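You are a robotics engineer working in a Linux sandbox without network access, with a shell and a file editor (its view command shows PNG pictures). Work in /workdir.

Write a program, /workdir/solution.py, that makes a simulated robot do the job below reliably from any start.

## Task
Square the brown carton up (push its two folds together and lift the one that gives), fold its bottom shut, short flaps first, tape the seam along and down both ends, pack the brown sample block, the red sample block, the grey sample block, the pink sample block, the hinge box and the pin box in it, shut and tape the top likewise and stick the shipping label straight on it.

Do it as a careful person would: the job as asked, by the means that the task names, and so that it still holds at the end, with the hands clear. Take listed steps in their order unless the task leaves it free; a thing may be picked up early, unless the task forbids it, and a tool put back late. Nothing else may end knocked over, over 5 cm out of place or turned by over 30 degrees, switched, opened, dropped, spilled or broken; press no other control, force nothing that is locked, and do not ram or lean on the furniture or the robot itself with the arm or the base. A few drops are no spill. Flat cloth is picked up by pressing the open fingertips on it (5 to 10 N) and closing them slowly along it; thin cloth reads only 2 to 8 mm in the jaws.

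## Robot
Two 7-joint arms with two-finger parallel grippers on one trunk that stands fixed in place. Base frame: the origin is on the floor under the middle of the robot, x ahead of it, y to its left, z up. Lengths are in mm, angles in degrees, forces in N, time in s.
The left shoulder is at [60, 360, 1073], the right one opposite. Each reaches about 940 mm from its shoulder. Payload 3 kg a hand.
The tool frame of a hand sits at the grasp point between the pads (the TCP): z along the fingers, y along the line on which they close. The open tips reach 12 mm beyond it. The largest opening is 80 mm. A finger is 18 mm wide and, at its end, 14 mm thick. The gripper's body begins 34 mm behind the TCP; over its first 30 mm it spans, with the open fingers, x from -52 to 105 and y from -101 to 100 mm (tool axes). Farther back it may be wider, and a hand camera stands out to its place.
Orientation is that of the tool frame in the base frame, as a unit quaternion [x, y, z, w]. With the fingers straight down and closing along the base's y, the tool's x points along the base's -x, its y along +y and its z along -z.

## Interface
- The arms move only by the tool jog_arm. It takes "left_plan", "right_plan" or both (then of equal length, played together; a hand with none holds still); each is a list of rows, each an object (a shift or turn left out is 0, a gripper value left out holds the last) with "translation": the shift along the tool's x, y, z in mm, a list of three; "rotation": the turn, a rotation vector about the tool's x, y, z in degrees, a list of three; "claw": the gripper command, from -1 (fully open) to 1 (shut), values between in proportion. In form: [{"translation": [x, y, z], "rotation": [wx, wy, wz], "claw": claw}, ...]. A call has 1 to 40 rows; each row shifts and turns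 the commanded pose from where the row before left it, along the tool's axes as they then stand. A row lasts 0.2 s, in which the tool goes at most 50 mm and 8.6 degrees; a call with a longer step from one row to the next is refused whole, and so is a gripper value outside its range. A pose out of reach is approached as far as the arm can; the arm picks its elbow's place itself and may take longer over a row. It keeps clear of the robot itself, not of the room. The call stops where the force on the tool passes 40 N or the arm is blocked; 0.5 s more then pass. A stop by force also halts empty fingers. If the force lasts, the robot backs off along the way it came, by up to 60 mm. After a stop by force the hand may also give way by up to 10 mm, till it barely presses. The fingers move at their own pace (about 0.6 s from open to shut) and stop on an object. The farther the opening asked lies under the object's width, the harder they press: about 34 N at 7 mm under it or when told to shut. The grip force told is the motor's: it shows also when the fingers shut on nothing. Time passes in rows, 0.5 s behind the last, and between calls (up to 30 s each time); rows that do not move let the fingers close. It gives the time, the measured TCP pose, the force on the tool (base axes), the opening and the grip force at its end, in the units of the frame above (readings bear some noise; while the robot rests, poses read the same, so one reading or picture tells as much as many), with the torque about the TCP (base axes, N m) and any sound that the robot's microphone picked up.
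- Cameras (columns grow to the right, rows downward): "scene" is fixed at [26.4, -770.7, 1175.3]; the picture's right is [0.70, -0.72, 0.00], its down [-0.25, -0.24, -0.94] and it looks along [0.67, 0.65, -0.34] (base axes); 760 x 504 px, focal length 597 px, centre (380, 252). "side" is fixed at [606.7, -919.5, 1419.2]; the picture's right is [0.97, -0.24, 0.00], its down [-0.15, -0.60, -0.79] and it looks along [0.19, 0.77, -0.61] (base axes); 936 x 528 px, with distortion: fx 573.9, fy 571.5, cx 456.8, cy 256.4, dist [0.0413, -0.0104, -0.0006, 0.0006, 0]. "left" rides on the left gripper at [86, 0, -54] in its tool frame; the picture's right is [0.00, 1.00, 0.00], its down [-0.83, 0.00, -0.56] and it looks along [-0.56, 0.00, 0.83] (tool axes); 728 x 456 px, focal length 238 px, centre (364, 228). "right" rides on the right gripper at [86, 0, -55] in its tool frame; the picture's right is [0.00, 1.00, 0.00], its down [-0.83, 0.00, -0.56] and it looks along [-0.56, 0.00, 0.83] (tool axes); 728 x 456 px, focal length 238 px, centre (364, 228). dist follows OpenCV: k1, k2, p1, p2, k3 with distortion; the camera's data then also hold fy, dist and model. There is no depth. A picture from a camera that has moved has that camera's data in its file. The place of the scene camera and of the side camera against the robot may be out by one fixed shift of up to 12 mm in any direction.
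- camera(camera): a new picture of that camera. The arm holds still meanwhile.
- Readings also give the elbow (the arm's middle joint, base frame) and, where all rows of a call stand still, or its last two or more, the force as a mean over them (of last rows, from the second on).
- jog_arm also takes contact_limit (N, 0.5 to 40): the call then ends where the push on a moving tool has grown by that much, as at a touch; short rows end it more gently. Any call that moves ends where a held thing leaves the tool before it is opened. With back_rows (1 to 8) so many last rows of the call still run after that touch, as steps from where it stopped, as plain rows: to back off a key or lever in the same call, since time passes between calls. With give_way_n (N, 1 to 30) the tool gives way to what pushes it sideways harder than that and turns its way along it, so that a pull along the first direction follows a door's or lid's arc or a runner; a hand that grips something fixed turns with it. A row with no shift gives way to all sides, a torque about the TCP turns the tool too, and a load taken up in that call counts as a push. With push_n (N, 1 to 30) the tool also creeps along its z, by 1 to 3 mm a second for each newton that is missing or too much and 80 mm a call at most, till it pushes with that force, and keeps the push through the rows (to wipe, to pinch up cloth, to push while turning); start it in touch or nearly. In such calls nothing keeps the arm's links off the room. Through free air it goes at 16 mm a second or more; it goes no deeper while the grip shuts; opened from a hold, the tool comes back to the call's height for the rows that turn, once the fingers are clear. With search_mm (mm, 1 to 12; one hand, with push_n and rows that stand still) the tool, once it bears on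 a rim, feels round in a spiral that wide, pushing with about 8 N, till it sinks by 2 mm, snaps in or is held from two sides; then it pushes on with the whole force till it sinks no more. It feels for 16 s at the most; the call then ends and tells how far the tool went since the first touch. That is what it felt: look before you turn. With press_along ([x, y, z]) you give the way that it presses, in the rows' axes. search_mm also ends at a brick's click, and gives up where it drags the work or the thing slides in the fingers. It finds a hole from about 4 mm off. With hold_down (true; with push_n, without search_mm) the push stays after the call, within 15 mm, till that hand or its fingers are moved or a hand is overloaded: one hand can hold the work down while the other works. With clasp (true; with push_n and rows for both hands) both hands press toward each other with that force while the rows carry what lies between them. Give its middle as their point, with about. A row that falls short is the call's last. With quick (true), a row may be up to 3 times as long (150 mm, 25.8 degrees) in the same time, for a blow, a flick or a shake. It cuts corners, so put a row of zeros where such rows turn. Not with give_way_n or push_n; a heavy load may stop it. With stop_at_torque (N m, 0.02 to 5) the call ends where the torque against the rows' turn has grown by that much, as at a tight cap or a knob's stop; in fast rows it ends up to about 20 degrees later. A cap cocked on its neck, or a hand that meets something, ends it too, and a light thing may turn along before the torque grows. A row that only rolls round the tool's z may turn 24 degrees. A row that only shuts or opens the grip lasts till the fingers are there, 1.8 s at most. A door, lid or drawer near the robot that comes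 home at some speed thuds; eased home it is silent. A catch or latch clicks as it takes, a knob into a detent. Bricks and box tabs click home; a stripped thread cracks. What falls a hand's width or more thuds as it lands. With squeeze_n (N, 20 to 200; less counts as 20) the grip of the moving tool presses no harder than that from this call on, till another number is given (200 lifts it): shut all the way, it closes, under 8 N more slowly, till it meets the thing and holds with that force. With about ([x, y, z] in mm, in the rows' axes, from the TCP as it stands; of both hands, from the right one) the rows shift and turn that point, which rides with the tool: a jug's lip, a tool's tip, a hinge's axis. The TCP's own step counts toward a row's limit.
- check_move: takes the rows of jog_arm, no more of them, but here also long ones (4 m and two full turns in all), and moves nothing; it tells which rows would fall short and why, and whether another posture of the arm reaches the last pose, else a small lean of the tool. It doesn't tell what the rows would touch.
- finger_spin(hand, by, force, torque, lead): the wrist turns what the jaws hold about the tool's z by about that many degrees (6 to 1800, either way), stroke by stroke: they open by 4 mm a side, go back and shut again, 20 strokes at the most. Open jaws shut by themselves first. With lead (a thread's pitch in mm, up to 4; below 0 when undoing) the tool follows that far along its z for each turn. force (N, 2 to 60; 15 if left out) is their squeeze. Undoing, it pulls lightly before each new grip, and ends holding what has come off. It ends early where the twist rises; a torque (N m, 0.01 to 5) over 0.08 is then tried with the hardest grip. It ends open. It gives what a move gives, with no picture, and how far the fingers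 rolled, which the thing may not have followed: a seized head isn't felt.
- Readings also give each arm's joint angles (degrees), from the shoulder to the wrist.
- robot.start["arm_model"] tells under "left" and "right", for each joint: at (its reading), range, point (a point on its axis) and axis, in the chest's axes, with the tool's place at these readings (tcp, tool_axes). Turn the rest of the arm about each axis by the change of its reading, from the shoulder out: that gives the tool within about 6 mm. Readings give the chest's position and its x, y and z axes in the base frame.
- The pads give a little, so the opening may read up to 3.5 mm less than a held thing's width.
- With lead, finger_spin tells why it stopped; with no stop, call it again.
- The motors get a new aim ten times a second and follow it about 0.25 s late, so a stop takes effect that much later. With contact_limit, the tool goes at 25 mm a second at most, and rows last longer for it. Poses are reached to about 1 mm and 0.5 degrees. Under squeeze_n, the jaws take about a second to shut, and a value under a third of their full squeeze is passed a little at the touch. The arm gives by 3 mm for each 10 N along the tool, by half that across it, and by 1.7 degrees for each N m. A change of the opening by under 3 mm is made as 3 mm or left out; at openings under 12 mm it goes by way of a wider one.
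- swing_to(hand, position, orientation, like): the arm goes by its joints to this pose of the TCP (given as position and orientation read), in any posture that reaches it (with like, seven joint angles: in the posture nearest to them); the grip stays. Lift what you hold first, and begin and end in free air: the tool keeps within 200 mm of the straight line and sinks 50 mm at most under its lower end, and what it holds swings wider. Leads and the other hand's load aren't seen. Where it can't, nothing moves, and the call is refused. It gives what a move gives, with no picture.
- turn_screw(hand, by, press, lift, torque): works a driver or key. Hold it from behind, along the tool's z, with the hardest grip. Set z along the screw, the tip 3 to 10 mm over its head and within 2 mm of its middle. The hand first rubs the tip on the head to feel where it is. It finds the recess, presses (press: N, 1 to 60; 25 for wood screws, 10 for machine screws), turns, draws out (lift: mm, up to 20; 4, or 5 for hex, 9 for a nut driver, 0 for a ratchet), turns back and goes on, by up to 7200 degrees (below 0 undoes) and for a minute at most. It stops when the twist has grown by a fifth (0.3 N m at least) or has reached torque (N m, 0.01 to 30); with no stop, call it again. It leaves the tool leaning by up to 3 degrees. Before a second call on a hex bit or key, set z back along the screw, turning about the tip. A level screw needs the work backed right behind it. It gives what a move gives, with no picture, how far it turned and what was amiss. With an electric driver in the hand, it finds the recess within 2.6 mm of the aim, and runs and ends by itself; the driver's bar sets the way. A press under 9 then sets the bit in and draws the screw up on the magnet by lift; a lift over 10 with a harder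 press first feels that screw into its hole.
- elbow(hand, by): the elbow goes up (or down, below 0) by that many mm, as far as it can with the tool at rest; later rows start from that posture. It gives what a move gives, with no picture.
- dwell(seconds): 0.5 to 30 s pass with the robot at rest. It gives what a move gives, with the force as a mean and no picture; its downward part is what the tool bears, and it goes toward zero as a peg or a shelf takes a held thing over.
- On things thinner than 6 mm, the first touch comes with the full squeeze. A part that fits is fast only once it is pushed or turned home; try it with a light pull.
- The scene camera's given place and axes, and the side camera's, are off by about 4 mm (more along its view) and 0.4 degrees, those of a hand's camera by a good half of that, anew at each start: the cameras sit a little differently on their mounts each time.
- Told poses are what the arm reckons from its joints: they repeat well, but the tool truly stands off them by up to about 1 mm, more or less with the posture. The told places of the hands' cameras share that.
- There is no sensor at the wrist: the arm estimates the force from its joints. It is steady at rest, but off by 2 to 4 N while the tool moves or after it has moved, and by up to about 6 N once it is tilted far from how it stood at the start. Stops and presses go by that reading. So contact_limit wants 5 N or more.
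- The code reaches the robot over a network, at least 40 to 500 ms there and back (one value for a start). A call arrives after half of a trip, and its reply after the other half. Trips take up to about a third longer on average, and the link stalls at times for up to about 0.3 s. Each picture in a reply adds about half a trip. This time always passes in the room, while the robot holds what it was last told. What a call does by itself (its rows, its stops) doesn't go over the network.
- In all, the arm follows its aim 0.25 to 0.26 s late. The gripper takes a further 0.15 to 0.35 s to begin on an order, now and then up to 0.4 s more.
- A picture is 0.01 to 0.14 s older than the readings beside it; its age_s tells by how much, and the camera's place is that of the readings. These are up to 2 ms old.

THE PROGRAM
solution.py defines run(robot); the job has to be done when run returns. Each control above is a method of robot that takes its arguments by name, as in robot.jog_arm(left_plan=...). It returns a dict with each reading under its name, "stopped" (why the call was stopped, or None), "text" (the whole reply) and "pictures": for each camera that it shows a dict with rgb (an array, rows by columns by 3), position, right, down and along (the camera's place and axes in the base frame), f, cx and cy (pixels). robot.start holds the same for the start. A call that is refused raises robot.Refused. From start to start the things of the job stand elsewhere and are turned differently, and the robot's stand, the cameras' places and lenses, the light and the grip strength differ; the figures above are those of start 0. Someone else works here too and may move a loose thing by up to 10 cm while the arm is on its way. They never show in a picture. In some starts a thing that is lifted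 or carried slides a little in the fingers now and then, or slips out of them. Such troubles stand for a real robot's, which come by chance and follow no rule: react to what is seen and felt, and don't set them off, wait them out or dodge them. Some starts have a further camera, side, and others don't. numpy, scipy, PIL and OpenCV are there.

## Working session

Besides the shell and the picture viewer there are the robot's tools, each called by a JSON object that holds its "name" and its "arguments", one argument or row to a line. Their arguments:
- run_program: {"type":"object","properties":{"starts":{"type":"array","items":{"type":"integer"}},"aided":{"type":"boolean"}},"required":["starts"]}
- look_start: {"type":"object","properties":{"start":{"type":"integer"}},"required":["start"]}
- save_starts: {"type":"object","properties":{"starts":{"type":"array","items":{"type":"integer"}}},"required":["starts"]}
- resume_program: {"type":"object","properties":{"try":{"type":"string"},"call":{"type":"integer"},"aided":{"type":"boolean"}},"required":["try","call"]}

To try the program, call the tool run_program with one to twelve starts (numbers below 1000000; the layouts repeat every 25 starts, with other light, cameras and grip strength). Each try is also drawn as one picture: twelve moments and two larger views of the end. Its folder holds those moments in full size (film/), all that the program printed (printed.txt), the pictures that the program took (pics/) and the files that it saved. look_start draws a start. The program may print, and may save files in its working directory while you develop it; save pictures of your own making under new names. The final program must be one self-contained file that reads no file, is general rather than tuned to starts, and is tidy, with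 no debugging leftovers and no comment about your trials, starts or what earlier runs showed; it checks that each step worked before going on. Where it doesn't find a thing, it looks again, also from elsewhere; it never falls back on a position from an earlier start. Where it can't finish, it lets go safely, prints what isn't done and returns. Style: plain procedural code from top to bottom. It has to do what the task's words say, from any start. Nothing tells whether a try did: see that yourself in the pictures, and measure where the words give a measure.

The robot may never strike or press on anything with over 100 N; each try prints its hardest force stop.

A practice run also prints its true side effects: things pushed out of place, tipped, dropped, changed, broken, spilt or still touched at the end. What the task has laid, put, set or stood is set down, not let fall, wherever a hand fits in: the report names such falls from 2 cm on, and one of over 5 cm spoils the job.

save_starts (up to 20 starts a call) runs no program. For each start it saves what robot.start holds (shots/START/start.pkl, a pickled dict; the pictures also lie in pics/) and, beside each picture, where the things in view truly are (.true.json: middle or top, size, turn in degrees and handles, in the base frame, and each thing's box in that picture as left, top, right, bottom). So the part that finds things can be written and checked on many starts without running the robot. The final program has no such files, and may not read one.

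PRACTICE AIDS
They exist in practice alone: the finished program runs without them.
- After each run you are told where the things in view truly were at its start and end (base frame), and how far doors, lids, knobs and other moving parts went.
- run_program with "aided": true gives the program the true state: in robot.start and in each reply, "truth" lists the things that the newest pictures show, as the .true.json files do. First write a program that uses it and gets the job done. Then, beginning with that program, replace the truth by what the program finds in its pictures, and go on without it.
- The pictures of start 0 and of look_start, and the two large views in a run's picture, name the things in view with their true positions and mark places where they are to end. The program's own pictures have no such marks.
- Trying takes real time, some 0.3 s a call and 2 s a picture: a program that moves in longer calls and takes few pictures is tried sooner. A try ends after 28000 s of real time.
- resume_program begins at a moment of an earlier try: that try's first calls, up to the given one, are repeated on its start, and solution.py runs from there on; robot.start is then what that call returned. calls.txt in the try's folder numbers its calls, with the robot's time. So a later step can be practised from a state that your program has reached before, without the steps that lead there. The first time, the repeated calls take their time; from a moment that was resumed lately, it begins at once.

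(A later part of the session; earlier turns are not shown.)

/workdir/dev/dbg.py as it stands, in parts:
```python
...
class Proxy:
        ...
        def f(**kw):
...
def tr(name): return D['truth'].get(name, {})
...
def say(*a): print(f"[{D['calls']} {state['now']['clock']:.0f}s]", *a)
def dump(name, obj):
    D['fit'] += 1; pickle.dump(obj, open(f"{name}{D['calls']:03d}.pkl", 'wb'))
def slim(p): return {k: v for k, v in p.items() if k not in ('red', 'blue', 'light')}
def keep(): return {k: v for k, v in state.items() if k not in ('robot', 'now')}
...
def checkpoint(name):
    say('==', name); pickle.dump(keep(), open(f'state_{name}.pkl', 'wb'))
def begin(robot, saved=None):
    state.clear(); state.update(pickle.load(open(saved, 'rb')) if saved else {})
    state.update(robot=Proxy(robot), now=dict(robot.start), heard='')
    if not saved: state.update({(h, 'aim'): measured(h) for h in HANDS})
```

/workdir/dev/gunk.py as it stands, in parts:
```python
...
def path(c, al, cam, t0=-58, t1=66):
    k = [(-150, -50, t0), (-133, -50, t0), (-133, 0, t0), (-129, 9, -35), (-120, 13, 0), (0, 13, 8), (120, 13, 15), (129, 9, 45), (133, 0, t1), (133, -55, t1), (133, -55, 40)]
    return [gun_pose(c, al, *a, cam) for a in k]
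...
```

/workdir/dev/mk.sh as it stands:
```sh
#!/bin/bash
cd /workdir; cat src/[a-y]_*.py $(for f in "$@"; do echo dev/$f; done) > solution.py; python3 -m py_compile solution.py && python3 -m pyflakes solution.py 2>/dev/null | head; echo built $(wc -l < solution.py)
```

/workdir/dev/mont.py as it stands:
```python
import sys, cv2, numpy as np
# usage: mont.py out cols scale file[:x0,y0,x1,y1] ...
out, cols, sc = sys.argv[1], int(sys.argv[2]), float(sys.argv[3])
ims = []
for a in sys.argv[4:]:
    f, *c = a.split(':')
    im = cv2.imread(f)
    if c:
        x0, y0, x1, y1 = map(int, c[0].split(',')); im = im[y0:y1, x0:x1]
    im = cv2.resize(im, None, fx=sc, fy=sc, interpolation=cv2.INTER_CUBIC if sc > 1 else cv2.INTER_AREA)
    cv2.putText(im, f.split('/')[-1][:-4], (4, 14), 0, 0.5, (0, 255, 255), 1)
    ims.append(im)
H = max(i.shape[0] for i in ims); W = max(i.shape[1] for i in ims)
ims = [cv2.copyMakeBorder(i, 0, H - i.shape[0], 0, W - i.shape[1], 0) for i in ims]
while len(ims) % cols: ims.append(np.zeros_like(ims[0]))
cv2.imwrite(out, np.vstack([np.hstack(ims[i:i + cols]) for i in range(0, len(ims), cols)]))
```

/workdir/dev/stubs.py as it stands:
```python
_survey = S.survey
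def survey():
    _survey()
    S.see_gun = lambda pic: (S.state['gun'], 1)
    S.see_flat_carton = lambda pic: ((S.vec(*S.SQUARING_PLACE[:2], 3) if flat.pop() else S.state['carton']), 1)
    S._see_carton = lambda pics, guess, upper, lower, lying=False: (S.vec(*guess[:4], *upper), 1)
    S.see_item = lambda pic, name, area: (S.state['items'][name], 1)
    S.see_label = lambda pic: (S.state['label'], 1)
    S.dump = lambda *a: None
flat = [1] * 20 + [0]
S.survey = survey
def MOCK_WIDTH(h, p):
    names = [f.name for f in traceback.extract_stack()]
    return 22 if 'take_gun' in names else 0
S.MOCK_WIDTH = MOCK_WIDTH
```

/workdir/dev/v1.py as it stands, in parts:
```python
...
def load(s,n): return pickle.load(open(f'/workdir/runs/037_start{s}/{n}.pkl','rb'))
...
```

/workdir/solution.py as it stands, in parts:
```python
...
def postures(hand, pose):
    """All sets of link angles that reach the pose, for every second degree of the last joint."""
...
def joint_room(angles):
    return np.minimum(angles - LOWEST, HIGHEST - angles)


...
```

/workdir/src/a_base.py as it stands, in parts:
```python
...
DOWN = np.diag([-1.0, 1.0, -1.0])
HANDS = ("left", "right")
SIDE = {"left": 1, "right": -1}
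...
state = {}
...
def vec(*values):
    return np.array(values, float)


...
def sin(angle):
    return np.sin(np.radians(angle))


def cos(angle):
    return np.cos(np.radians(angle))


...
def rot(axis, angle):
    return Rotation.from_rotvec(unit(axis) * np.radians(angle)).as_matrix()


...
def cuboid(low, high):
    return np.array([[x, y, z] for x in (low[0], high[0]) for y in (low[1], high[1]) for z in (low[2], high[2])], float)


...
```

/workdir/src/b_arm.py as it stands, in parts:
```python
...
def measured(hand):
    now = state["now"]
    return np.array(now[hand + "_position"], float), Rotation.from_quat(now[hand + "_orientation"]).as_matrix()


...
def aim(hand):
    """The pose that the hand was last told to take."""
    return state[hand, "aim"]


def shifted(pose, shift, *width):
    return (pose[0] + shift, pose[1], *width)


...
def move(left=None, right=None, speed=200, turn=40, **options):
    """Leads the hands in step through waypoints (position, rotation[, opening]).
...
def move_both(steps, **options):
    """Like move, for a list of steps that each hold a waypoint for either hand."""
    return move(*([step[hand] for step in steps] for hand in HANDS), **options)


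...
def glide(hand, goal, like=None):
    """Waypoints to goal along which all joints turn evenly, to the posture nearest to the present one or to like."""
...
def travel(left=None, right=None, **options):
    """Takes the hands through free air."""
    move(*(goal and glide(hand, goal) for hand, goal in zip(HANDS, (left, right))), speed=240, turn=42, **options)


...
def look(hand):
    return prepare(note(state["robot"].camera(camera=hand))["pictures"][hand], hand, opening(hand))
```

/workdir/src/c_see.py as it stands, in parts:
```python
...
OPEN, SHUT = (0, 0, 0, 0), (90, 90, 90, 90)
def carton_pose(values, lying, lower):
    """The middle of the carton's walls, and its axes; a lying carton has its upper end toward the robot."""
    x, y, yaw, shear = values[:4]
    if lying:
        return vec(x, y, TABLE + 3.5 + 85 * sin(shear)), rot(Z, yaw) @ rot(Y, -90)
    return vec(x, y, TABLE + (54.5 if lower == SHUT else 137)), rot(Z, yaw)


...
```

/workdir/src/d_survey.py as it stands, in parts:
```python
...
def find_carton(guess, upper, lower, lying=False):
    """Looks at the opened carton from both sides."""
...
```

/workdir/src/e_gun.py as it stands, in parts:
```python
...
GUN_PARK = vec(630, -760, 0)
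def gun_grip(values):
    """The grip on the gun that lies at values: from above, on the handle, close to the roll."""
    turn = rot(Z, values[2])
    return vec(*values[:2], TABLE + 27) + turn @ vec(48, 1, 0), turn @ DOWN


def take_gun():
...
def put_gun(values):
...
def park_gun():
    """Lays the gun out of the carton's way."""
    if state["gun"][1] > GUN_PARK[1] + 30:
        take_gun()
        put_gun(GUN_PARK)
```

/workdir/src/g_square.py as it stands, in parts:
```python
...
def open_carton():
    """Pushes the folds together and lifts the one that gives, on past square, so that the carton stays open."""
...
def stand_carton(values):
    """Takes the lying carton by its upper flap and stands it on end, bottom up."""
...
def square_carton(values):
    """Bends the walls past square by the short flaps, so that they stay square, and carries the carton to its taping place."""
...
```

```bash
cd /workdir && cat > src/h_flaps.py <<'EOF'


# ---------------------------------------------------------------- folding the flaps

def set_rim(values, lower):
    """Notes the frame of the rim that is being worked on: origin in its middle, y along the seam, z up."""
    middle, turn = carton_pose(values, False, lower)
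    state["rim"] = middle + 52 * Z, turn


def at_rim(position, turn, *width):
    origin, axes = state["rim"]
    return (origin + axes @ position, axes @ turn, *width)


def short_flap_poses(y, z, lean):
    return {hand: at_rim(vec(-33, SIDE[hand] * y, z), rot(X, -SIDE[hand] * lean) @ DOWN, 80) for hand in HANDS}


def fold_short_flaps(values, lower):
    """Each hand's inner finger bends a short flap down against the wall, so that it springs back to level."""
    set_rim(values, lower)
    travel(*short_flap_poses(190, 125, 0).values())
    move_both([short_flap_poses(190, 75, 0)], speed=100)
    move_both([short_flap_poses(*step) for step in ((135, 72, 0), (128, 50, 6), (128, 18, 12), (128, -5, 12), (131, -24, 5),
                                                    (145, -24, 0), (159, -24, 0), (159, -24, 0))], speed=40)
    move_both([short_flap_poses(*step) for step in ((135, -24, 3), (128, -5, 10), (128, 30, 10), (135, 110, 0))], speed=80)
    return find_carton(values, (0, 0, 90, 90), lower)


def long_flap_poses(far, near, gap=0):
    """The shut fingertips gap mm off the outsides of the long flaps, when these are folded by the angles far and near."""
    poses = {}
    for hand, angle, turn in (("left", far, rot(X, -30) @ rot(Y, 30) @ rot(Z, 180) @ DOWN), ("right", near, rot(Y, -28) @ DOWN)):
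        s = SIDE[hand]
        along, normal = vec(-s * sin(angle), 0, cos(angle)), vec(s * cos(angle), 0, sin(angle))
        nearest = (cuboid((-9, -14, 12), (9, 14, 12)) @ turn.T @ normal).min()
        poses[hand] = at_rim(vec(85 * s, 60, 0) + 62 * along + (2 + gap - nearest) * normal, turn, 0)
    return poses


def fold_long_flaps(values, lower):
    """Creases the long flaps one after the other, so that one hand can press them shut."""
    set_rim(values, lower)
    start = long_flap_poses(0, 0, 25)
    travel(*(shifted(start[hand], 90 * Z, 0) for hand in HANDS))
    move_both([start, long_flap_poses(0, 0, 6)], speed=100)
    move_both([long_flap_poses(*angles) for angles in ((0, 0), (10, 10), (20, 20), (35, 35), (50, 50), (65, 45), (78, 40), (88, 35),
                                                       (70, 45), (50, 55), (45, 70), (42, 80), (42, 88))], speed=45)
    end = long_flap_poses(35, 35, 30)
    move_both([long_flap_poses(42, 65), long_flap_poses(42, 42), end, {hand: shifted(end[hand], 60 * Z) for hand in HANDS}], speed=80)
    return find_carton(values, (42, 42, 90, 90), lower)


def hold_pose(angle, above=0):
    """The left hand with a fingertip on either long flap, near the far end of the seam."""
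    return at_rim(vec(0, 95, 72 * cos(angle) + 17 + above), rot(X, -30) @ rot(Z, -90) @ DOWN, 2 * min(40, 85 - 72 * sin(angle)))


def hold_flaps_shut():
    travel(left=hold_pose(45, 60))
    move(left=[hold_pose(angle) for angle in (45, 55, 65, 75, 85, 90)], speed=50)
    move(left=hold_pose(90, -10), speed=25)
EOF
cat > src/i_tape.py <<'EOF'


# ---------------------------------------------------------------- taping

TAPING_POSTURE = (-10, 45, -10, 75, 105, 72, 95)
TAIL = 66


def gun_pose(y, z, lean):
    """The right hand when the gun's roller is at y, z of the rim's frame and its handle trails by lean."""
    u, v = -sin(lean) * Y - cos(lean) * Z, sin(lean) * Z - cos(lean) * Y
    return at_rim(vec(0, y, z) - 189 * u + 27 * v, np.column_stack([u, v, np.cross(u, v)]) @ DOWN)


def steady_pose(above):
    """The left hand's shut fingers on the taped flaps, beside the gun's way."""
    return at_rim(vec(55, 30, 15 + above), rot(Z, -8) @ rot(X, -40) @ rot(Z, -90) @ DOWN, 0)


def tape_seam(values, lower):
    """Rolls the tape up one end wall, along the seam and down the other end wall, and cuts it there."""
    set_rim(values, lower)
    hold_flaps_shut()
    take_gun()
    probe("taken")
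    move(right=shifted(aim("right"), 120 * Z))
    move(right=glide("right", gun_pose(-175, 60, -30), like=TAPING_POSTURE), speed=150, turn=30)
    probe("swung")
    move(right=[gun_pose(-150, 0, -38), gun_pose(-145, -TAIL, -38)], speed=70)
    move(right=[gun_pose(-131, -TAIL, -38)] * 2, speed=25)
    probe("pressed")
    move(right=[gun_pose(*step) for step in ((-131, -3, -38), (-129, 4, -32), (-124, 7, -20), (-118, 8, -5))], speed=30, turn=15)
    move(right=gun_pose(-15, 7, 5), speed=40)
    probe("mid")
    move(left=hold_pose(90, 40), speed=60)
    move(left=at_rim(vec(170, 210, 170), state["rim"][1].T @ steady_pose(0)[1], 0))
    move(right=[gun_pose(*step) for step in ((80, 8, 8), (112, 10, 10), (120, 11, 18), (126, 9, 36), (130, 4, 55))], speed=40, turn=15)
    probe("edge")
    move(left=[steady_pose(60), steady_pose(5)], speed=100)
    move(left=steady_pose(-7), speed=30)
    move(right=[gun_pose(130, -25, 55), gun_pose(130, -TAIL, 48)], speed=30)
    probe("down")
    move(right=[gun_pose(130, -TAIL, 40), gun_pose(136, -TAIL, 25)], speed=30, turn=8)
    probe("cut")
    move(right=gun_pose(175, -TAIL + 10, 30), speed=40)
    move(left=steady_pose(60), speed=80)
    move(left=at_rim(vec(250, 260, 200), state["rim"][1].T @ steady_pose(0)[1], 0))
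    move(right=[gun_pose(175, 60, 20), gun_pose(-60, 90, 0)], speed=120, turn=30)
    probe("up")
    travel(right=shifted(gun_grip(GUN_PARK), 200 * Z))
    put_gun(GUN_PARK)
    return find_carton(values, SHUT, lower)
EOF
cat >> dev/dbg.py <<'EOF'
def probe(tag):
    pic = look('right'); dump('gun_' + tag, dict(pic=slim(pic), pose=measured('right'), aim=aim('right'), truth=tr('red tape gun'), state=keep()))
    g = tr('red tape gun'); p, R = measured('right'); n = state['now']
    say(tag, 'gun', R.T @ (np.array(g['centre']) - p) if g and g['at'] > n['clock'] - 1 else None, 'off', p - aim('right')[0], 'F', n['right_ft_force'], n['left_ft_force'], 'o', n['right_opening'], 'heard', state['heard'].split()); state['heard'] = ''
def guarded(robot, steps, saved=None):
    begin(robot, saved)
    try: steps()
    except Trouble as t: say('TROUBLE', str(t)[:150], [(f.name, f.lineno) for f in traceback.extract_tb(t.__traceback__)][2:-1])
EOF
cat > dev/r2.py <<'EOF'

def steps():
    survey(); park_gun()
    v = square_carton(stand_carton(open_carton())); state['v'] = v; checkpoint('squared')
    v = fold_short_flaps(v, OPEN); state['v'] = v; checkpoint('short')
    v = fold_long_flaps(v, OPEN); state['v'] = v; checkpoint('long')
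    v = tape_seam(v, OPEN); state['v'] = v; checkpoint('taped')
def run(robot): guarded(robot, steps)
EOF
dev/mk.sh dbg.py r2.py; python3 dev/mock.py 13 | tail -22
```

```text
built 928
[67 124s] carton [ 685. -270.   50.   88.    0.    0.    0.    0.] q1.00  
[67 124s] == squared
[74 144s] carton [ 685. -270.   50.   88.    0.    0.   90.   90.] q1.00  
[74 144s] == short
[81 160s] carton [ 685. -270.   50.   88.   42.   42.   90.   90.] q1.00  
[81 160s] == long
[91 174s] taken gun None off [ 0. -0. -0.] F [0, 0, 0] [0, 0, 0] o 22 heard []
[94 184s] swung gun None off [ 0. -0. -0.] F [0, 0, 0] [0, 0, 0] o 22 heard []
[97 189s] pressed gun None off [ 0. -0. -0.] F [0, 0, 0] [0, 0, 0] o 22 heard []
[100 200s] mid gun None off [ 0. -0. -0.] F [0, 0, 0] [0, 0, 0] o 22 heard []
   WARN ('tape_seam', 853) right limit [ -72.   96.  110. -133.   69.  202.   66.] at [ 641. -233. 1128.]
   WARN ('tape_seam', 853) right jump [ -73.   84.   98. -156.    7.  213.  116.] -> [ -96.   38.  114. -144.  131.  150.   28.] at [ 552. -158. 1121.]
[105 214s] edge gun None off [ 0. -0. -0.] F [0, 0, 0] [0, 0, 0] o 22 heard []
   WARN ('tape_seam', 857) right limit [-141.    6.  162. -158.  147.  115.   10.] at [ 492. -108. 1010.]
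[109 222s] down gun None off [ 0. -0. -0.] F [0, 0, 0] [0, 0, 0] o 22 heard []
[111 225s] cut gun None off [ 0. -0. -0.] F [0, 0, 0] [0, 0, 0] o 22 heard []
[116 236s] up gun None off [ 0. -0. -0.] F [0, 0, 0] [0, 0, 0] o 22 heard []
   WARN ('tape_seam', 866) right jump [ -28.   11.   20. -108.  101.  119.   98.] -> [  11.   12.  -25. -108.  104.  112.   96.] at [ 756. -347. 1199.]
   WARN ('tape_seam', 866) right limit [  10.   97. -114.  -76.  118.   62.    4.] at [ 706. -690.  987.]
   WARN ('put_gun', 623) right jump [   7.   95. -110.  -71.  102.   73.  -16.] -> [  7.  71. -78. -72.  69.  95. -14.] at [ 667. -780.  947.]
[124 252s] carton [ 685. -270.   50.   88.   90.   90.   90.   90.] q1.00  
[124 252s] == taped
```

```bash
cd /workdir && grep -E "edge|^-?[0-9]+ gun|mid|swung" runs/036_start*/printed.txt | cut -c1-200 | head -20; cat > dev/t7.py <<'EOF'
import sys; sys.path.insert(0,'/workdir')
import numpy as np, solution as S
from solution import *
np.set_printoptions(precision=0, suppress=True, linewidth=200)
for lower in (OPEN, SHUT):
    set_rim((685,-270,50,90), lower)
    for st in ((-131,-66,-38),(-15,7,5),(80,8,8),(120,11,18),(126,9,36),(130,3,46),(130,4,55),(130,-25,55),(130,-66,48),(136,-66,25),(175,-56,30),(175,60,20),(-60,90,0)):
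        p=gun_pose(*st); f=postures('right',p); f=f[(f[:,4]>0)&(f[:,1]>-40)]
        if not len(f): print(st,'none'); continue
        r=joint_room(f).min(1); ok=f[(np.abs(f[:,2])<70)]
        print(st,p[0],'best',f[r.argmax()],round(r.max()), ' elbow-up', (ok[joint_room(ok).min(1).argmax()], round(joint_room(ok).min(1).max())) if len(ok) else None)
EOF
python3 dev/t7.py
```

```text
swung gun [-47.  19.  -3.] [-1.2 -0.1  1.7] [-2.7, 0.2, -4.7] 21.9 [-14, 37, -6, 82, 105, 71, 89]
edge gun [-47.  17.  -3.] [-1.1 -0.2  2. ] [-0.4, 1.2, -3.1] 21.9 [-10, 20, -4, 107, 109, 68, 55]
mid gun [-46.  16.  -4.] [-1.8  0.2  4.2] [-1.9, -0.8, 4.6] 21.9 [-5, 2, 0, 130, 117, 63, 37]
edge gun [-46.  16.  -4.] [-1.4 -0.1  2.1] [-1.7, 1.4, -5.9] 21.9 [6, -23, 21, 160, 152, 55, -20]
<edge> c=[599.0, -331.0, 876.0] yaw=-42.0 tilt=90 bbf=90 bw=92 fbf=90 lbf=92 ltf=-0 lw=88
-10 gun [-46.  16.  -5.] [-1.7  0.7  4.8] [-6.8, 2.6, 1.7] 21.9 [5, -21, 21, 160, 152, 58, -23]
-30 gun [-44.  17.  -6.] [-5.2  7.9 14.5] [-21.3, 15.2, 25.0] 22.8 [5, -19, 22, 161, 154, 61, -27]
-55 gun [-45.  16.  -6.] [0. 0. 0.] [-2.6, 0.6, -5.4] 22.2 [5, -18, 22, 161, 154, 61, -28]
42 gun [-45.  15.  -6.] [-0.4 -0.4  0.9] [-2.4, 1.4, -5.4] 22.2 [4, -13, 20, 160, 151, 64, -24]
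38 gun [-45.  16.  -6.] [-0.1  0.3  0.8] [-2.3, 1.1, -6.3] 22.2 [3, -13, 19, 159, 149, 62, -18]
34 gun [-45.  16.  -6.] [-0.  -0.1  0.9] [-2.6, 1.7, -5.7] 22.2 [3, -13, 17, 159, 148, 62, -13]
30 gun [-45.  16.  -6.] [-1.2  0.5  0.4] [-8.0, 2.0, -6.2] 22.2 [3, -14, 16, 158, 146, 62, -8]
25 gun [-46.  16.  -7.] [-0.6 -0.2  0.3] [-6.1, 1.6, -6.7] 22.2 [2, -13, 15, 156, 144, 61, -2]
145 gun [-45.  15.  -7.] [-0.1  0.4  0.6] [-2.4, 0.9, -4.8] 21.9 [3, -14, 15, 157, 145, 61, -2]
170 gun [-46.  16.  -8.] [0.5 0.4 0.8] [-3.2, 0.4, -6.0] 21.9 [5, -16, 17, 159, 149, 60, -3]
200 gun [-45.  16.  -7.] [-0.8 -0.1  0.5] [-3.3, 1.6, -5.0] 21.9 [8, -23, 19, 160, 153, 55, -1]
(-131, -66, -38) [ 891. -443.  995.] best [-13.  55.  -6. -69. 107. 107. 138.] 26  elbow-up (array([-13.,  55.,  -6., -69., 107., 107., 138.]), 26)
(-15, 7, 5) [ 704. -286. 1127.] best [ -78.   36.   84. -121.   97.  144.   76.] 53  elbow-up (array([ -67.,   16.,   65., -122.,  107.,  127.,   80.]), 52)
(80, 8, 8) [ 624. -219. 1128.] best [ -84.   55.  102. -132.  112.  165.   48.] 42  elbow-up (array([  71.,  -14.,  -66., -137.,  118.,  130.,   70.]), 37)
(120, 11, 18) [ 568. -172. 1128.] best [ -89.   48.  108. -140.  130.  159.   28.] 34  elbow-up (array([  85.,  -38.,  -68., -142.,  127.,  151.,   38.]), 32)
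(126, 9, 36) [ 520. -132. 1107.] best [ -99.   35.  119. -149.  139.  146.   12.] 25  elbow-up (array([  81.,  -35.,  -61., -149.,  139.,  146.,   12.]), 25)
(130, 3, 46) [ 496. -111. 1083.] best [-110.   25.  131. -154.  144.  136.    6.] 20  elbow-up (array([  70.,  -25.,  -49., -154.,  144.,  136.,    6.]), 20)
(130, 4, 55) [ 479.  -97. 1064.] best [-108.   23.  131. -157.  148.  132.   -6.] 16  elbow-up (array([  72.,  -23.,  -49., -157.,  148.,  132.,   -6.]), 16)
(130, -25, 55) [ 479.  -97. 1035.] best [ -88.   31.  108. -156.  147.  133.  -18.] 17  elbow-up (array([  89.,  -26.,  -68., -157.,  147.,  131.,  -14.]), 17)
(130, -66, 48) [ 492. -108. 1010.] best [ -78.   43.   93. -153.  143.  138.  -22.] 21  elbow-up (array([  87.,  -14.,  -67., -157.,  145.,  121.,    2.]), 17)
(136, -66, 25) [ 538. -147. 1046.] best [ -82.   50.   96. -146.  136.  150.    6.] 28  elbow-up (array([  81.,  -17.,  -68., -151.,  135.,  127.,   32.]), 23)
(175, -56, 30) [ 496. -112. 1050.] best [ -90.   32.  109. -154.  144.  137.   10.] 20  elbow-up (array([  88.,  -30.,  -69., -154.,  144.,  136.,   12.]), 20)
(175, 60, 20) [ 521. -132. 1176.] best [  63.  -32.  -40. -146.  136.  150.   44.] 28  elbow-up (array([  63.,  -32.,  -40., -146.,  136.,  150.,   44.]), 28)
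(-60, 90, 0) [ 752. -326. 1208.] best [ -54.   14.   50. -109.  100.  125.  100.] 64  elbow-up (array([ -54.,   14.,   50., -109.,  100.,  125.,  100.]), 64)
(-131, -66, -38) [ 891. -443.  913.] best [-13.  64.  -7. -64. 110. 105. 134.] 30  elbow-up (array([-13.,  64.,  -7., -64., 110., 105., 134.]), 30)
(-15, 7, 5) [ 704. -286. 1044.] best [ -69.   39.   71. -122.  100.  140.   66.] 52  elbow-up (array([ -62.,   30.,   62., -122.,  105.,  131.,   68.]), 52)
(80, 8, 8) [ 624. -219. 1045.] best [ -79.   56.   90. -134.  113.  157.   40.] 40  elbow-up (array([ -62.,   10.,   65., -139.,  122.,  120.,   62.]), 35)
(120, 11, 18) [ 568. -172. 1046.] best [ -81.   58.   93. -141.  130.  157.   12.] 33  elbow-up (array([  72.,   -7.,  -63., -148.,  131.,  120.,   48.]), 26)
(126, 9, 36) [ 520. -132. 1024.] best [ -80.   50.   93. -149.  139.  146.  -10.] 25  elbow-up (array([  85.,  -15.,  -70., -153.,  139.,  123.,   18.]), 21)
(130, 3, 46) [ 496. -111. 1000.] best [ -76.   50.   89. -152.  142.  141.  -26.] 22  elbow-up (array([  81.,   -8.,  -62., -157.,  145.,  116.,    8.]), 17)
(130, 4, 55) [479. -97. 981.] best [ -72.   52.   85. -153.  144.  138.  -40.] 20  elbow-up (array([  90.,   -4.,  -68., -159.,  150.,  111.,   -2.]), 14)
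(130, -25, 55) [479. -97. 952.] best [ -70.   65.   78. -151.  141.  142.  -52.] 23  elbow-up (array([ -51.,   15.,   70., -157.,  146.,  112.,  -12.]), 17)
(130, -66, 48) [ 492. -108.  927.] best [ -71.   73.   74. -147.  136.  146.  -48.] 26  elbow-up (array([ -59.,   40.,   70., -152.,  137.,  124.,  -22.]), 22)
(136, -66, 25) [ 538. -147.  963.] best [ -75.   68.   81. -143.  132.  153.  -12.] 31  elbow-up (array([ -58.,   20.,   68., -150.,  134.,  119.,   22.]), 24)
(175, -56, 30) [ 496. -112.  968.] best [ -73.   61.   81. -150.  139.  144.  -20.] 24  elbow-up (array([ -46.,    6.,   64., -157.,  146.,  110.,   22.]), 17)
(175, 60, 20) [ 521. -132. 1093.] best [ -96.   35.  115. -149.  139.  145.   26.] 25  elbow-up (array([  84.,  -35.,  -65., -149.,  139.,  145.,   26.]), 25)
(-60, 90, 0) [ 752. -326. 1126.] best [ -47.   20.   42. -112.  103.  124.   90.] 61  elbow-up (array([ -47.,   20.,   42., -112.,  103.,  124.,   90.]), 61)
```

{"name": "run_program", "arguments": {
  "starts": [5,10],
  "aided": true
}}

```text
start 5: the program ran to its end; ended at 235 s after 106 calls; force stops 0; side effects: sp gun is still touched; picture: runs/042_start5/film.png
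truly, at the start (base frame, mm): brown carton middle [737.0, -156.0, 742.0], turned -99.0 degrees; sample block middle [624.0, 94.0, 751.0], turned -86.0 degrees; brown carton inside top [693.0, -149.0, 828.0], turned -99.0 degrees; sample block middle [572.0, 218.0, 751.0], turned 78.0 degrees; sample block middle [877.0, 221.0, 751.0], turned -134.0 degrees; sample block middle [748.0, 270.0, 751.0], turned 76.0 degrees; hinge box middle [737.0, 92.0, 756.0], turned 106.0 degrees; pin box middle [665.0, 251.0, 756.0], turned -68.0 degrees; shipping label middle [907.0, 81.0, 815.0], turned -111.0 degrees; brown carton back bottom flap middle [618.0, -310.0, 752.0], turned to 0.0 degrees (shut 90.0, open 0.0); brown carton front bottom flap middle [644.0, -142.0, 742.0], turned to 0.0 degrees (shut 90.0, open 0.0); brown carton left bottom flap middle [653.0, -108.0, 749.0], turned to 0.0 degrees (shut 90.0, open 0.0); brown carton back wall middle [711.0, -324.0, 752.0], turned to 178.0 degrees (shut 90.0, open 0.0); brown carton right bottom flap middle [617.0, -345.0, 745.0], turned to -0.0 degrees (shut 90.0, open 0.0); brown carton left wall middle [742.0, -121.0, 749.0], turned to 2.0 degrees (shut 90.0, open 0.0); brown carton right wall middle [706.0, -359.0, 745.0], turned to 2.0 degrees (shut 90.0, open 0.0)
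truly, at the end (base frame, mm): brown carton middle [637.0, -326.0, 876.0], turned -42.0 degrees; sample block middle [624.0, 94.0, 751.0], turned -86.0 degrees; brown carton inside top [695.0, -261.0, 921.0], turned -42.0 degrees; sample block middle [572.0, 218.0, 751.0], turned 78.0 degrees; sample block middle [877.0, 221.0, 751.0], turned -134.0 degrees; sample block middle [748.0, 270.0, 751.0], turned 76.0 degrees; hinge box middle [737.0, 92.0, 756.0], turned 106.0 degrees; pin box middle [665.0, 251.0, 756.0], turned -68.0 degrees; shipping label middle [907.0, 81.0, 815.0], turned -111.0 degrees; red tape gun middle [504.0, -123.0, 1049.0], turned -55.0 degrees; brown carton back bottom flap middle [735.0, -226.0, 953.0], turned to 53.4 degrees (shut 90.0, open 0.0); brown carton left bottom flap middle [638.0, -212.0, 922.0], turned to 91.2 degrees (shut 90.0, open 0.0); brown carton front bottom flap middle [660.0, -300.0, 953.0], turned to 53.4 degrees (shut 90.0, open 0.0); brown carton left wall middle [607.0, -182.0, 876.0], turned to 87.7 degrees (shut 90.0, open 0.0); brown carton back wall middle [758.0, -200.0, 876.0], turned to 92.3 degrees (shut 90.0, open 0.0); brown carton right bottom flap middle [757.0, -314.0, 923.0], turned to 90.8 degrees (shut 90.0, open 0.0)
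truly, parts that move: brown carton back bottom flap turns from 90 (shut) to 0 (open) degrees: 0 at the start, -2.7 to 90.3 on the way, 53.4 at the end; brown carton front bottom flap turns from 90 (shut) to 0 (open) degrees: 0 at the start, 0 to 90.3 on the way, 53.4 at the end; brown carton left bottom flap turns from 90 (shut) to 0 (open) degrees: 0 at the start, -0.2 to 172 on the way, 91.2 at the end; brown carton back wall turns from 90 (shut) to 0 (open) degrees: 178 at the start, 87.3 to 178 on the way, 92.3 at the end; brown carton right bottom flap turns from 90 (shut) to 0 (open) degrees: -0 at the start, -0 to 172 on the way, 90.8 at the end; brown carton left wall turns from 90 (shut) to 0 (open) degrees: 2 at the start, 2 to 92.7 on the way, 87.7 at the end; brown carton right wall turns from 90 (shut) to 0 (open) degrees: 2 at the start, 2 to 92.7 on the way, 87.7 at the end; brown carton right top flap turns from 90 (shut) to 0 (open) degrees: -0 at the start, -0 to 0.5 on the way, 0.5 at the end
[43 76s] carton [ 673.9 -383.7   -0.2   41.8    1.7    0.8   -3.6    1.8] q0.88 err[-1.9 -2.4 -0.2] yaw-90.0 bbf0 bw139 lbf0 ltf0 lw41 rbf0 rw41
[56 108s] carton [ 636.8 -254.3   -0.9   58.6    0.3   -0.2   -3.3    1.1] q0.81 err[0.1 6.1 1. ] yaw-90.0 bbf0 bw120 fbf0 lbf0 lw60 rbf0 rw60
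[67 134s] carton [ 683.1 -264.1   49.6   89.4   -3.5   -0.3   -1.2    2.4] q0.72 err[-0.8  3.4  1. ] yaw-39.0 bbf0 bw92 fbf0 lbf0 lw88 rbf-0 rw88
[67 134s] == squared
[74 155s] carton [ 680.1 -262.4   50.    90.    -1.9   -1.1   90.    90. ] q0.79 err[-0.6  2.1  1. ] yaw-39.0 bbf0 bw92 fbf0 lbf92 lw88 rbf91 rw88
[74 155s] == short
[81 173s] carton [ 678.1 -263.1   48.5   88.6   41.    37.1   90.    87.2] q0.80 err[-1.9  3.3  1. ] yaw-40.0 bbf35 bw92 fbf42 lbf91 lw88 rbf91 rw88
[81 173s] == long
[91 190s] taken gun [-48.2  17.5  -1.8] off [-3.1  0.1  0.5] F [-0.3, 1.6, -3.1] [-0.3, -0.8, 12.3] o 22.0 heard []
[94 200s] swung gun [-48.7  17.8  -2.1] off [-1.6  0.   0.9] F [5.3, -0.4, -3.3] [0.2, -0.9, 12.3] o 22.0 heard []
[97 205s] pressed gun [-49.   19.9  -2.1] off [-1.5 -3.4  1.1] F [11.1, -7.5, -2.5] [-2.6, 2.0, 13.7] o 22.5 heard []
[100 216s] mid gun [-46.4  17.2  -2.2] off [-1.7  1.7  4. ] F [6.7, -2.1, 8.6] [-0.9, -0.2, 12.8] o 22.0 heard []
[105 230s] edge gun [-46.6  17.2  -2.7] off [-1.4  1.8 -2.1] F [4.3, 0.5, -2.9] [-2.9, -1.6, 1.4] o 22.0 heard []
[106 235s] TROUBLE left hand out of reach, approached as far as the arm can: row 11 (row 11: the arm would meet the other arm; short by 10.0 mm and 0.0 degrees) [('tape_seam', 855)]

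start 10: the program ran to its end; ended at 258 s after 106 calls; force stops 0; side effects: sp gun is still touched; picture: runs/042_start10/film.png
truly, at the start (base frame, mm): brown carton middle [711.0, -150.0, 742.0], turned -84.0 degrees; sample block middle [588.0, 148.0, 751.0], turned 8.0 degrees; brown carton inside top [667.0, -155.0, 828.0], turned -84.0 degrees; sample block middle [708.0, 277.0, 751.0], turned 64.0 degrees; sample block middle [619.0, 32.0, 751.0], turned -85.0 degrees; sample block middle [611.0, 264.0, 751.0], turned -4.0 degrees; hinge box middle [751.0, 130.0, 756.0], turned -81.0 degrees; pin box middle [870.0, 239.0, 756.0], turned 147.0 degrees; shipping label middle [844.0, 101.0, 815.0], turned -100.0 degrees; brown carton left bottom flap middle [618.0, -125.0, 749.0], turned to 0.0 degrees (shut 90.0, open 0.0); brown carton front bottom flap middle [618.0, -160.0, 742.0], turned to 0.0 degrees (shut 90.0, open 0.0); brown carton left wall middle [708.0, -115.0, 749.0], turned to 2.0 degrees (shut 90.0, open 0.0); brown carton back bottom flap middle [636.0, -329.0, 752.0], turned to 0.0 degrees (shut 90.0, open 0.0); brown carton back wall middle [729.0, -319.0, 752.0], turned to 178.0 degrees (shut 90.0, open 0.0); brown carton left top flap middle [797.0, -106.0, 749.0], turned to 0.0 degrees (shut 90.0, open 0.0); brown carton front top flap middle [805.0, -140.0, 742.0], turned to 0.0 degrees (shut 90.0, open 0.0)
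truly, at the end (base frame, mm): brown carton middle [638.0, -327.0, 876.0], turned -40.0 degrees; sample block middle [588.0, 148.0, 751.0], turned 8.0 degrees; brown carton inside top [694.0, -261.0, 921.0], turned -40.0 degrees; sample block middle [708.0, 277.0, 751.0], turned 64.0 degrees; sample block middle [619.0, 32.0, 751.0], turned -85.0 degrees; sample block middle [611.0, 264.0, 751.0], turned -4.0 degrees; hinge box middle [751.0, 130.0, 756.0], turned -81.0 degrees; pin box middle [870.0, 239.0, 756.0], turned 147.0 degrees; shipping label middle [844.0, 101.0, 815.0], turned -100.0 degrees; red tape gun middle [523.0, -114.0, 1036.0], turned -14.0 degrees; brown carton back bottom flap middle [732.0, -225.0, 953.0], turned to 53.1 degrees (shut 90.0, open 0.0); brown carton left bottom flap middle [635.0, -214.0, 921.0], turned to 92.4 degrees (shut 90.0, open 0.0); brown carton front bottom flap middle [660.0, -302.0, 955.0], turned to 50.6 degrees (shut 90.0, open 0.0); brown carton back wall middle [755.0, -198.0, 876.0], turned to 92.3 degrees (shut 90.0, open 0.0); brown carton left wall middle [603.0, -185.0, 876.0], turned to 87.7 degrees (shut 90.0, open 0.0); brown carton right bottom flap middle [758.0, -312.0, 922.0], turned to 91.7 degrees (shut 90.0, open 0.0)
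truly, parts that move: brown carton left bottom flap turns from 90 (shut) to 0 (open) degrees: 0 at the start, 0 to 172 on the way, 92.4 at the end; brown carton front bottom flap turns from 90 (shut) to 0 (open) degrees: 0 at the start, 0 to 86.2 on the way, 50.6 at the end; brown carton left wall turns from 90 (shut) to 0 (open) degrees: 2 at the start, 2 to 92.8 on the way, 87.7 at the end; brown carton back bottom flap turns from 90 (shut) to 0 (open) degrees: 0 at the start, -2.9 to 90.3 on the way, 53.1 at the end; brown carton back wall turns from 90 (shut) to 0 (open) degrees: 178 at the start, 87.2 to 178 on the way, 92.3 at the end; brown carton left top flap turns from 90 (shut) to 0 (open) degrees: 0 at the start, -0.1 to 0 on the way, -0.1 at the end; brown carton front top flap turns from 90 (shut) to 0 (open) degrees: 0 at the start, 0 to 0 on the way, 0 at the end; brown carton right bottom flap turns from 90 (shut) to 0 (open) degrees: -0 at the start, -0 to 172 on the way, 91.7 at the end
[43 84s] carton [ 672.8 -396.4    0.3   39.3    2.2   -2.3   -2.4    1.8] q0.91 err[-1.6 -1.6 -0.2] yaw-90.0 bbf0 btf0 bw141 lbf0 lw39 rbf0 rw39
[56 119s] carton [ 640.3 -254.9    0.4   57.    -0.3    0.3   -4.2   -2. ] q0.82 err[2.  3.9 1. ] yaw-90.0 bbf-0 bw121 fbf0 lbf-0 lw59 rbf0 rw59
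[67 148s] carton [ 684.2 -265.9   49.6   89.3   -3.     1.4   -3.2    1.7] q0.74 err[0.2 0.7 1. ] yaw-39.0 bbf-0 bw91 fbf0 lbf0 lw89 rbf-0 rw89
[67 148s] == squared
[74 170s] carton [ 683.1 -266.    49.6   88.8   -2.5   -0.9   88.1   92.3] q0.78 err[-0.4  1.1  1. ] yaw-39.0 bbf-0 bw92 fbf0 lbf106 lw88 rbf106 rw88
[74 170s] == short
[81 189s] carton [ 681.2 -267.8   49.8   88.5   42.1   36.7   90.    91.3] q0.83 err[-0.5  1.4  1. ] yaw-39.0 bbf35 bw92 fbf42 lbf93 lw88 rbf92 rw88
[81 189s] == long
[91 209s] taken gun [-46.7  16.8   3.1] off [-1.9  1.4 -1.6] F [-1.0, 0.4, -5.3] [-1.7, 3.0, 19.7] o 22.1 heard []
[94 220s] swung gun [-45.3  15.8  13.1] off [-1.6  0.4 -1. ] F [-1.1, -1.5, -7.6] [-1.4, 2.6, 19.6] o 22.1 heard []
[97 225s] pressed gun [-43.6  18.7  12.9] off [-1.2 -1.7 -0.2] F [2.7, -5.0, -7.2] [-1.8, 2.8, 19.9] o 22.4 heard []
[100 237s] mid gun [-42.9  28.3  17.1] off [-1.6  1.3  1.3] F [0.8, -2.6, 0.7] [-1.9, 2.4, 18.5] o 26.9 heard []
[105 252s] edge gun [-55.8  11.7  17.4] off [-1.3  0.5 -2.2] F [-0.8, -0.7, -6.6] [-1.1, 1.5, 1.8] o 24.1 heard []
[106 258s] TROUBLE left hand out of reach, approached as far as the arm can: row 11 (row 11: the arm would meet the other arm; short by 10.0 mm and 0.0 degrees) [('tape_seam', 855)]
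```

```bash
cd /workdir; for s in 5 10; do grep -E "tape_seam|hold_flaps|take_gun" runs/042_start$s/trace.txt | sed 's/ q\[[^]]*\]//g' | cut -c1-170; done; grep -h -i "rip\|snap" runs/036_start*/trace.txt | head -3 | cut -c1-400
```

```text
10 11.5 take_gun [780, -576, 917] F[0.6, 2.4, 0.6] T[-0.44, 0.1, 0.12] o50.1  
12 13.3 take_gun [808, -576, 802] F[0.4, 1.5, 0.4] T[-0.24, 0.0, -0.08] o50.1  
13 15.4 take_gun [807, -577, 767] F[-0.5, 0.4, 0.7] T[0.02, 0.08, 0.06] o50.1  
14 17.0 take_gun [807, -577, 767] F[-0.7, 0.6, 0.0] T[-0.07, -0.04, 0.17] o22.0  
15 18.4 take_gun [807, -576, 791] F[0.4, 1.2, -2.8] T[-0.33, 0.32, -0.06] o22.0  
82 175.9 hold_flaps_shut [607, -200, 1056] F[-0.8, -1.9, -1.4] T[0.02, -0.08, 0.14] o67.9  
83 179.3 hold_flaps_shut [607, -200, 952] F[1.3, -3.1, 8.7] T[0.15, 0.08, 0.04] o26.7  
84 180.3 hold_flaps_shut [607, -200, 943] F[-0.4, -0.6, 12.7] T[0.14, 0.1, 0.09] o26.7  
85 183.1 take_gun [644, -759, 918] F[0.4, 1.4, -0.9] T[-0.31, 0.17, 0.15] o50.4  
87 184.9 take_gun [675, -757, 803] F[0.5, 0.6, 0.8] T[0.0, 0.12, -0.19] o50.4  
88 186.9 take_gun [675, -758, 768] F[-0.6, 1.3, 0.7] T[-0.12, -0.04, 0.05] o50.4  
89 188.8 take_gun [675, -757, 768] F[-0.6, 0.4, -0.5] T[-0.06, -0.1, 0.02] o22.0  
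90 190.3 take_gun [675, -757, 792] F[-0.3, 1.6, -3.1] T[-0.43, 0.42, -0.05] o22.0  
92 191.9 tape_seam [675, -757, 913] F[0.5, 0.6, -3.3] T[-0.3, 0.41, 0.17] o22.0  
93 200.3 tape_seam [896, -457, 1140] F[5.3, -0.4, -3.3] T[-0.35, -0.18, 0.46] o22.0  
95 203.3 tape_seam [887, -451, 996] F[4.7, -1.3, -2.2] T[-0.37, 0.1, 0.53] o22.0  
96 204.7 tape_seam [878, -445, 996] F[11.1, -7.5, -2.5] T[-1.08, -0.89, 0.54] o22.5  
98 212.3 tape_seam [798, -371, 1126] F[8.2, -5.2, 3.2] T[-0.76, -0.31, 0.4] o23.1  
99 216.3 tape_seam [695, -278, 1131] F[6.7, -2.1, 8.6] T[-0.07, -0.04, 0.55] o22.0  
101 218.1 tape_seam [606, -200, 984] F[1.2, -3.3, -0.5] T[0.29, 0.17, 0.03] o26.7  
102 220.0 tape_seam [633, 3, 1098] F[-2.7, -0.8, 0.0] T[-0.01, -0.2, -0.03] o0.0  
103 228.6 tape_seam [485, -91, 1071] F[4.9, -0.3, -2.9] T[0.01, 0.29, 0.49] o22.0  
104 229.6 tape_seam [475, -83, 1061] F[4.3, 0.5, -2.9] T[-0.04, 0.2, 0.59] o22.0  
106 234.8 tape_seam [684, -176, 1014] F[-2.2, 0.6, -0.2] T[-0.14, 0.0, -0.01] o0.0  left hand out of reach, approached as far as the arm can: row 11 (row 11: the arm woul
10 15.2 take_gun [738, -567, 918] F[-1.5, 2.1, -1.3] T[0.07, -0.18, 0.27] o50.0  
12 17.3 take_gun [768, -567, 803] F[-0.3, 0.3, -0.9] T[0.2, 0.0, 0.05] o50.0  
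13 19.5 take_gun [768, -566, 767] F[-1.1, 0.3, -0.3] T[0.13, -0.16, 0.41] o50.0  
14 20.9 take_gun [768, -567, 767] F[-1.0, -0.2, -0.5] T[0.15, -0.3, 0.3] o22.1  
15 22.5 take_gun [768, -567, 791] F[0.0, -0.4, -6.3] T[0.24, 0.19, -0.03] o22.1  
82 193.5 hold_flaps_shut [609, -206, 1055] F[0.3, 0.1, 2.9] T[-0.07, 0.0, 0.05] o67.7  
83 197.1 hold_flaps_shut [608, -205, 953] F[0.7, 1.0, 14.5] T[-0.01, 0.19, 0.31] o27.2  
84 198.3 hold_flaps_shut [608, -205, 948] F[-1.6, 3.5, 20.6] T[-0.23, 0.04, 0.27] o26.9  
85 201.2 take_gun [647, -758, 917] F[-0.3, -0.4, -1.3] T[0.19, 0.06, -0.04] o50.3  
87 203.5 take_gun [676, -758, 801] F[-1.6, 0.0, -1.5] T[0.36, -0.38, 0.02] o50.3  
88 205.9 take_gun [676, -758, 766] F[-1.6, -0.5, -1.5] T[0.33, -0.11, 0.17] o50.3  
89 207.8 take_gun [676, -758, 766] F[-0.4, 0.3, 0.5] T[-0.12, 0.12, -0.02] o22.1  
90 209.3 take_gun [677, -758, 790] F[-1.0, 0.4, -5.3] T[-0.01, 0.11, -0.05] o22.1  
92 211.3 tape_seam [676, -758, 911] F[-1.4, 0.7, -5.7] T[-0.02, 0.25, 0.03] o22.1  
93 219.9 tape_seam [903, -456, 1138] F[-1.1, -1.5, -7.6] T[0.22, -0.1, 0.33] o22.1  
95 223.4 tape_seam [895, -449, 994] F[-1.7, -2.2, -6.3] T[0.0, -0.12, 0.43] o22.1  
96 225.0 tape_seam [885, -443, 995] F[2.7, -5.0, -7.2] T[-0.12, -0.68, 0.18] o22.4  
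98 233.0 tape_seam [804, -372, 1123] F[1.5, -4.0, -6.2] T[0.04, -0.71, 0.17] o23.5  
99 237.2 tape_seam [699, -283, 1128] F[0.8, -2.6, 0.7] T[0.49, -0.6, 0.26] o26.9  
101 240.2 tape_seam [607, -206, 984] F[-0.3, -0.4, 2.2] T[-0.03, 0.09, 0.08] o26.9  
102 242.2 tape_seam [631, -2, 1099] F[-0.3, -0.1, 2.0] T[-0.08, 0.03, 0.16] o0.0  
103 251.0 tape_seam [484, -101, 1073] F[-0.2, -0.8, -4.4] T[0.43, -0.37, 0.25] o25.2  
104 252.4 tape_seam [474, -93, 1061] F[-0.8, -0.7, -6.6] T[0.45, 0.31, 0.22] o24.1  
106 257.6 tape_seam [686, -180, 1013] F[-1.0, -0.3, 2.1] T[0.0, 0.04, 0.4] o0.0  left hand out of reach, approached as far as the arm can: row 11 (row 11: the arm would m
```

```bash
cd /workdir && ls runs/042_start5/pics | tail -12; python3 dev/mont.py tmp/m.png 3 0.62 $(ls runs/042_start5/pics/*right.png | tail -5 | sed -n '1p;3p;4p') $(ls runs/042_start10/pics/*right.png | tail -5| sed -n '1p;3p;4p')
```

```text
109_right.json
109_right.png
115_right.json
115_right.png
119_right.json
119_right.png
122_right.json
122_right.png
126_right.json
126_right.png
132_right.json
132_right.png
```

View /workdir/tmp/m.png

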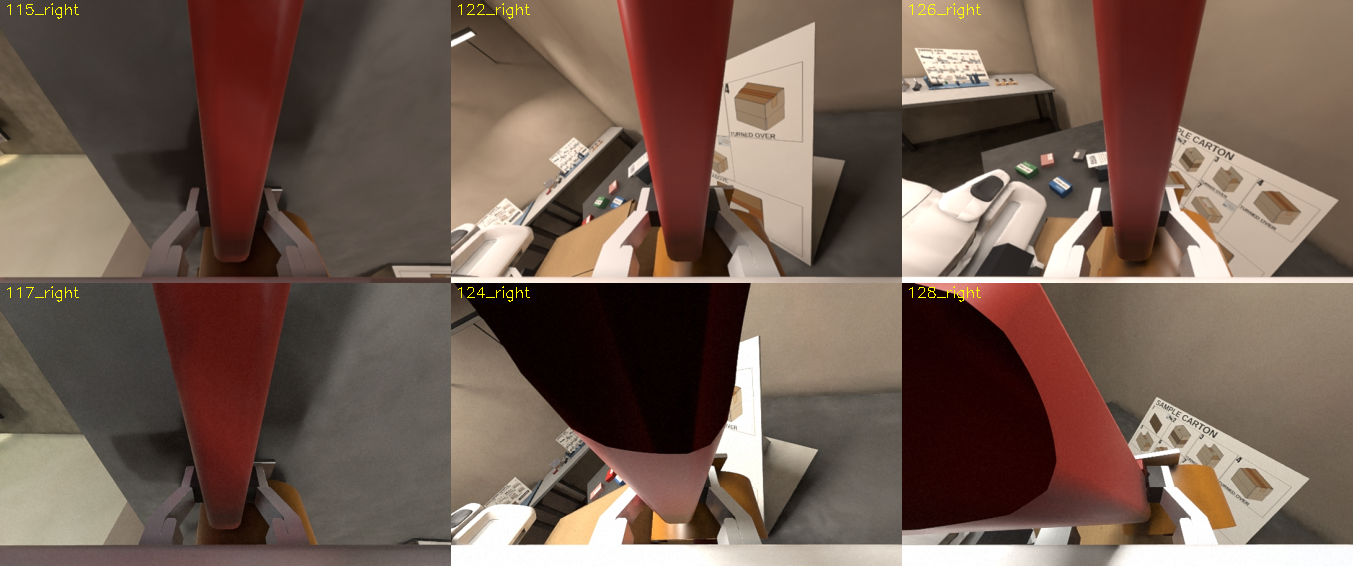

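```bash
cd /workdir && ls runs | tail -22 | tr '\n' ' '; grep -l -i "heard" runs/03[1-6]*/*.txt; grep -h -i "heard" runs/036*/*.txt runs/034*/*.txt | cut -c1-330 | head -8; head -12 runs/036*/printed.txt | cut -c1-220; python3 - <<'EOF'
import pickle,glob
d=pickle.load(open(sorted(glob.glob('runs/042_start5/gun_taken*'))[0],'rb')); print(d['truth'])
EOF
```

```text
037_start11 037_start12 037_start13 037_start3 037_start5 037_start6 037_start7 037_start8 037_start9 038_start10 038_start13 038_start16 038_start5 039_start10 039_start13 039_start5 040_start13 040_start5 041_start13 041_start5 042_start10 042_start5 runs/031_start2/printed.txt
runs/034_start2/printed.txt
runs/036_start2/printed.txt
  TEXT heard: rip
  TEXT heard: rip, rip
  TEXT heard: rip, rip, rip
  TEXT heard: rip, rip, rip
  TEXT heard: rip
  TEXT heard: snap / stops so far: 1, the hardest at 43 N
  TEXT heard: rip
  TEXT heard: rip
swung gun [-47.  19.  -3.] [-1.2 -0.1  1.7] [-2.7, 0.2, -4.7] 21.9 [-14, 37, -6, 82, 105, 71, 89]
near gun [-47.  18.  -4.] [-0.2  0.6  1.5] [-2.6, 0.6, -5.7] 21.9 [-16, 48, -3, 78, 107, 73, 90]
  TEXT heard: rip
press gun [-46.  19.  -3.] [ 0.4 -3.   3.3] [2.2, -3.9, -4.0] 22.2 [-16, 46, -3, 81, 107, 73, 86]
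  TEXT heard: rip, rip
edge gun [-47.  17.  -3.] [-1.1 -0.2  2. ] [-0.4, 1.2, -3.1] 21.9 [-10, 20, -4, 107, 109, 68, 55]
  TEXT heard: rip, rip, rip
mid gun [-46.  16.  -4.] [-1.8  0.2  4.2] [-1.9, -0.8, 4.6] 21.9 [-5, 2, 0, 130, 117, 63, 37]
  TEXT heard: rip, rip, rip
edge gun [-46.  16.  -4.] [-1.4 -0.1  2.1] [-1.7, 1.4, -5.9] 21.9 [6, -23, 21, 160, 152, 55, -20]
<edge> c=[599.0, -331.0, 876.0] yaw=-42.0 tilt=90 bbf=90 bw=92 fbf=90 lbf=92 ltf=-0 lw=88
hold2 l [ 0.4 -0.1  6.3] [-2.5, 0.7, 22.0] [-0.07, 0.09, -0.01] 0.0 [26, 56, 20, 62, 26, 47, -79] 
{'name': 'red tape gun', 'centre': [723.0, -740.0, 794.0], 'size': [307.0, 125.0, 58.0], 'yaw': 0.0, 'tilt': 0, 'foot_top_z': [764.0, 824.0], 'handles': [[630.0, -757.0, 794.0]], 'at': 190.3}
```

```bash
cd /workdir && ls runs/042_start5/film runs/042_start5/pics | tr '\n' ' ' | cut -c1-900; echo; python3 -c "
import json; d=json.load(open('runs/042_start5/pics/122_right.json')); print(list(d))"; grep -n "hold\|flap" runs/036*/printed.txt | head -5 | cut -c1-200; python3 dev/mont.py tmp/m.png 2 1.0 runs/042_start5/film/09*.png runs/042_start5/film/11*.png runs/042_start10/film/09*.png runs/042_start10/film/11*.png
```

```text
runs/042_start5/film: 00_0s.png 01_18s.png 02_30s.png 03_49s.png 04_67s.png 05_93s.png 06_108s.png 07_129s.png 08_150s.png 09_179s.png 10_200s.png 11_235s.png  runs/042_start5/pics: 000_left.json 000_left.png 000_right.json 000_right.png 000_scene.json 000_scene.png 000_side.json 000_side.png 002_left.json 002_left.png 003_right.json 003_right.png 005_left.json 005_left.png 006_right.json 006_right.png 009_left.json 009_left.png 010_right.json 010_right.png 012_right.json 012_right.png 025_right.json 025_right.png 033_right.json 033_right.png 053_left.json 053_left.png 054_right.json 054_right.png 070_left.json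 070_left.png 071_right.json 071_right.png 084_left.json 084_left.png 085_right.json 085_right.png 093_left.json 093_left.png 094_right.json 094_right.png 102_left.json 102_left.png 103_right.json 103_right.png 109_right.json 109_right.png 115_right.json 115_right.png 119_right.jso

['position', 'right', 'down', 'along', 'f', 'cx', 'cy', 'age_s']
12:hold2 l [ 0.4 -0.1  6.3] [-2.5, 0.7, 22.0] [-0.07, 0.09, -0.01] 0.0 [26, 56, 20, 62, 26, 47, -79] 
13:<hold2> c=[599.0, -331.0, 876.0] yaw=-42.0 tilt=90 bbf=90 bw=92 fbf=90 lbf=92 lw=88 rbf=95
```

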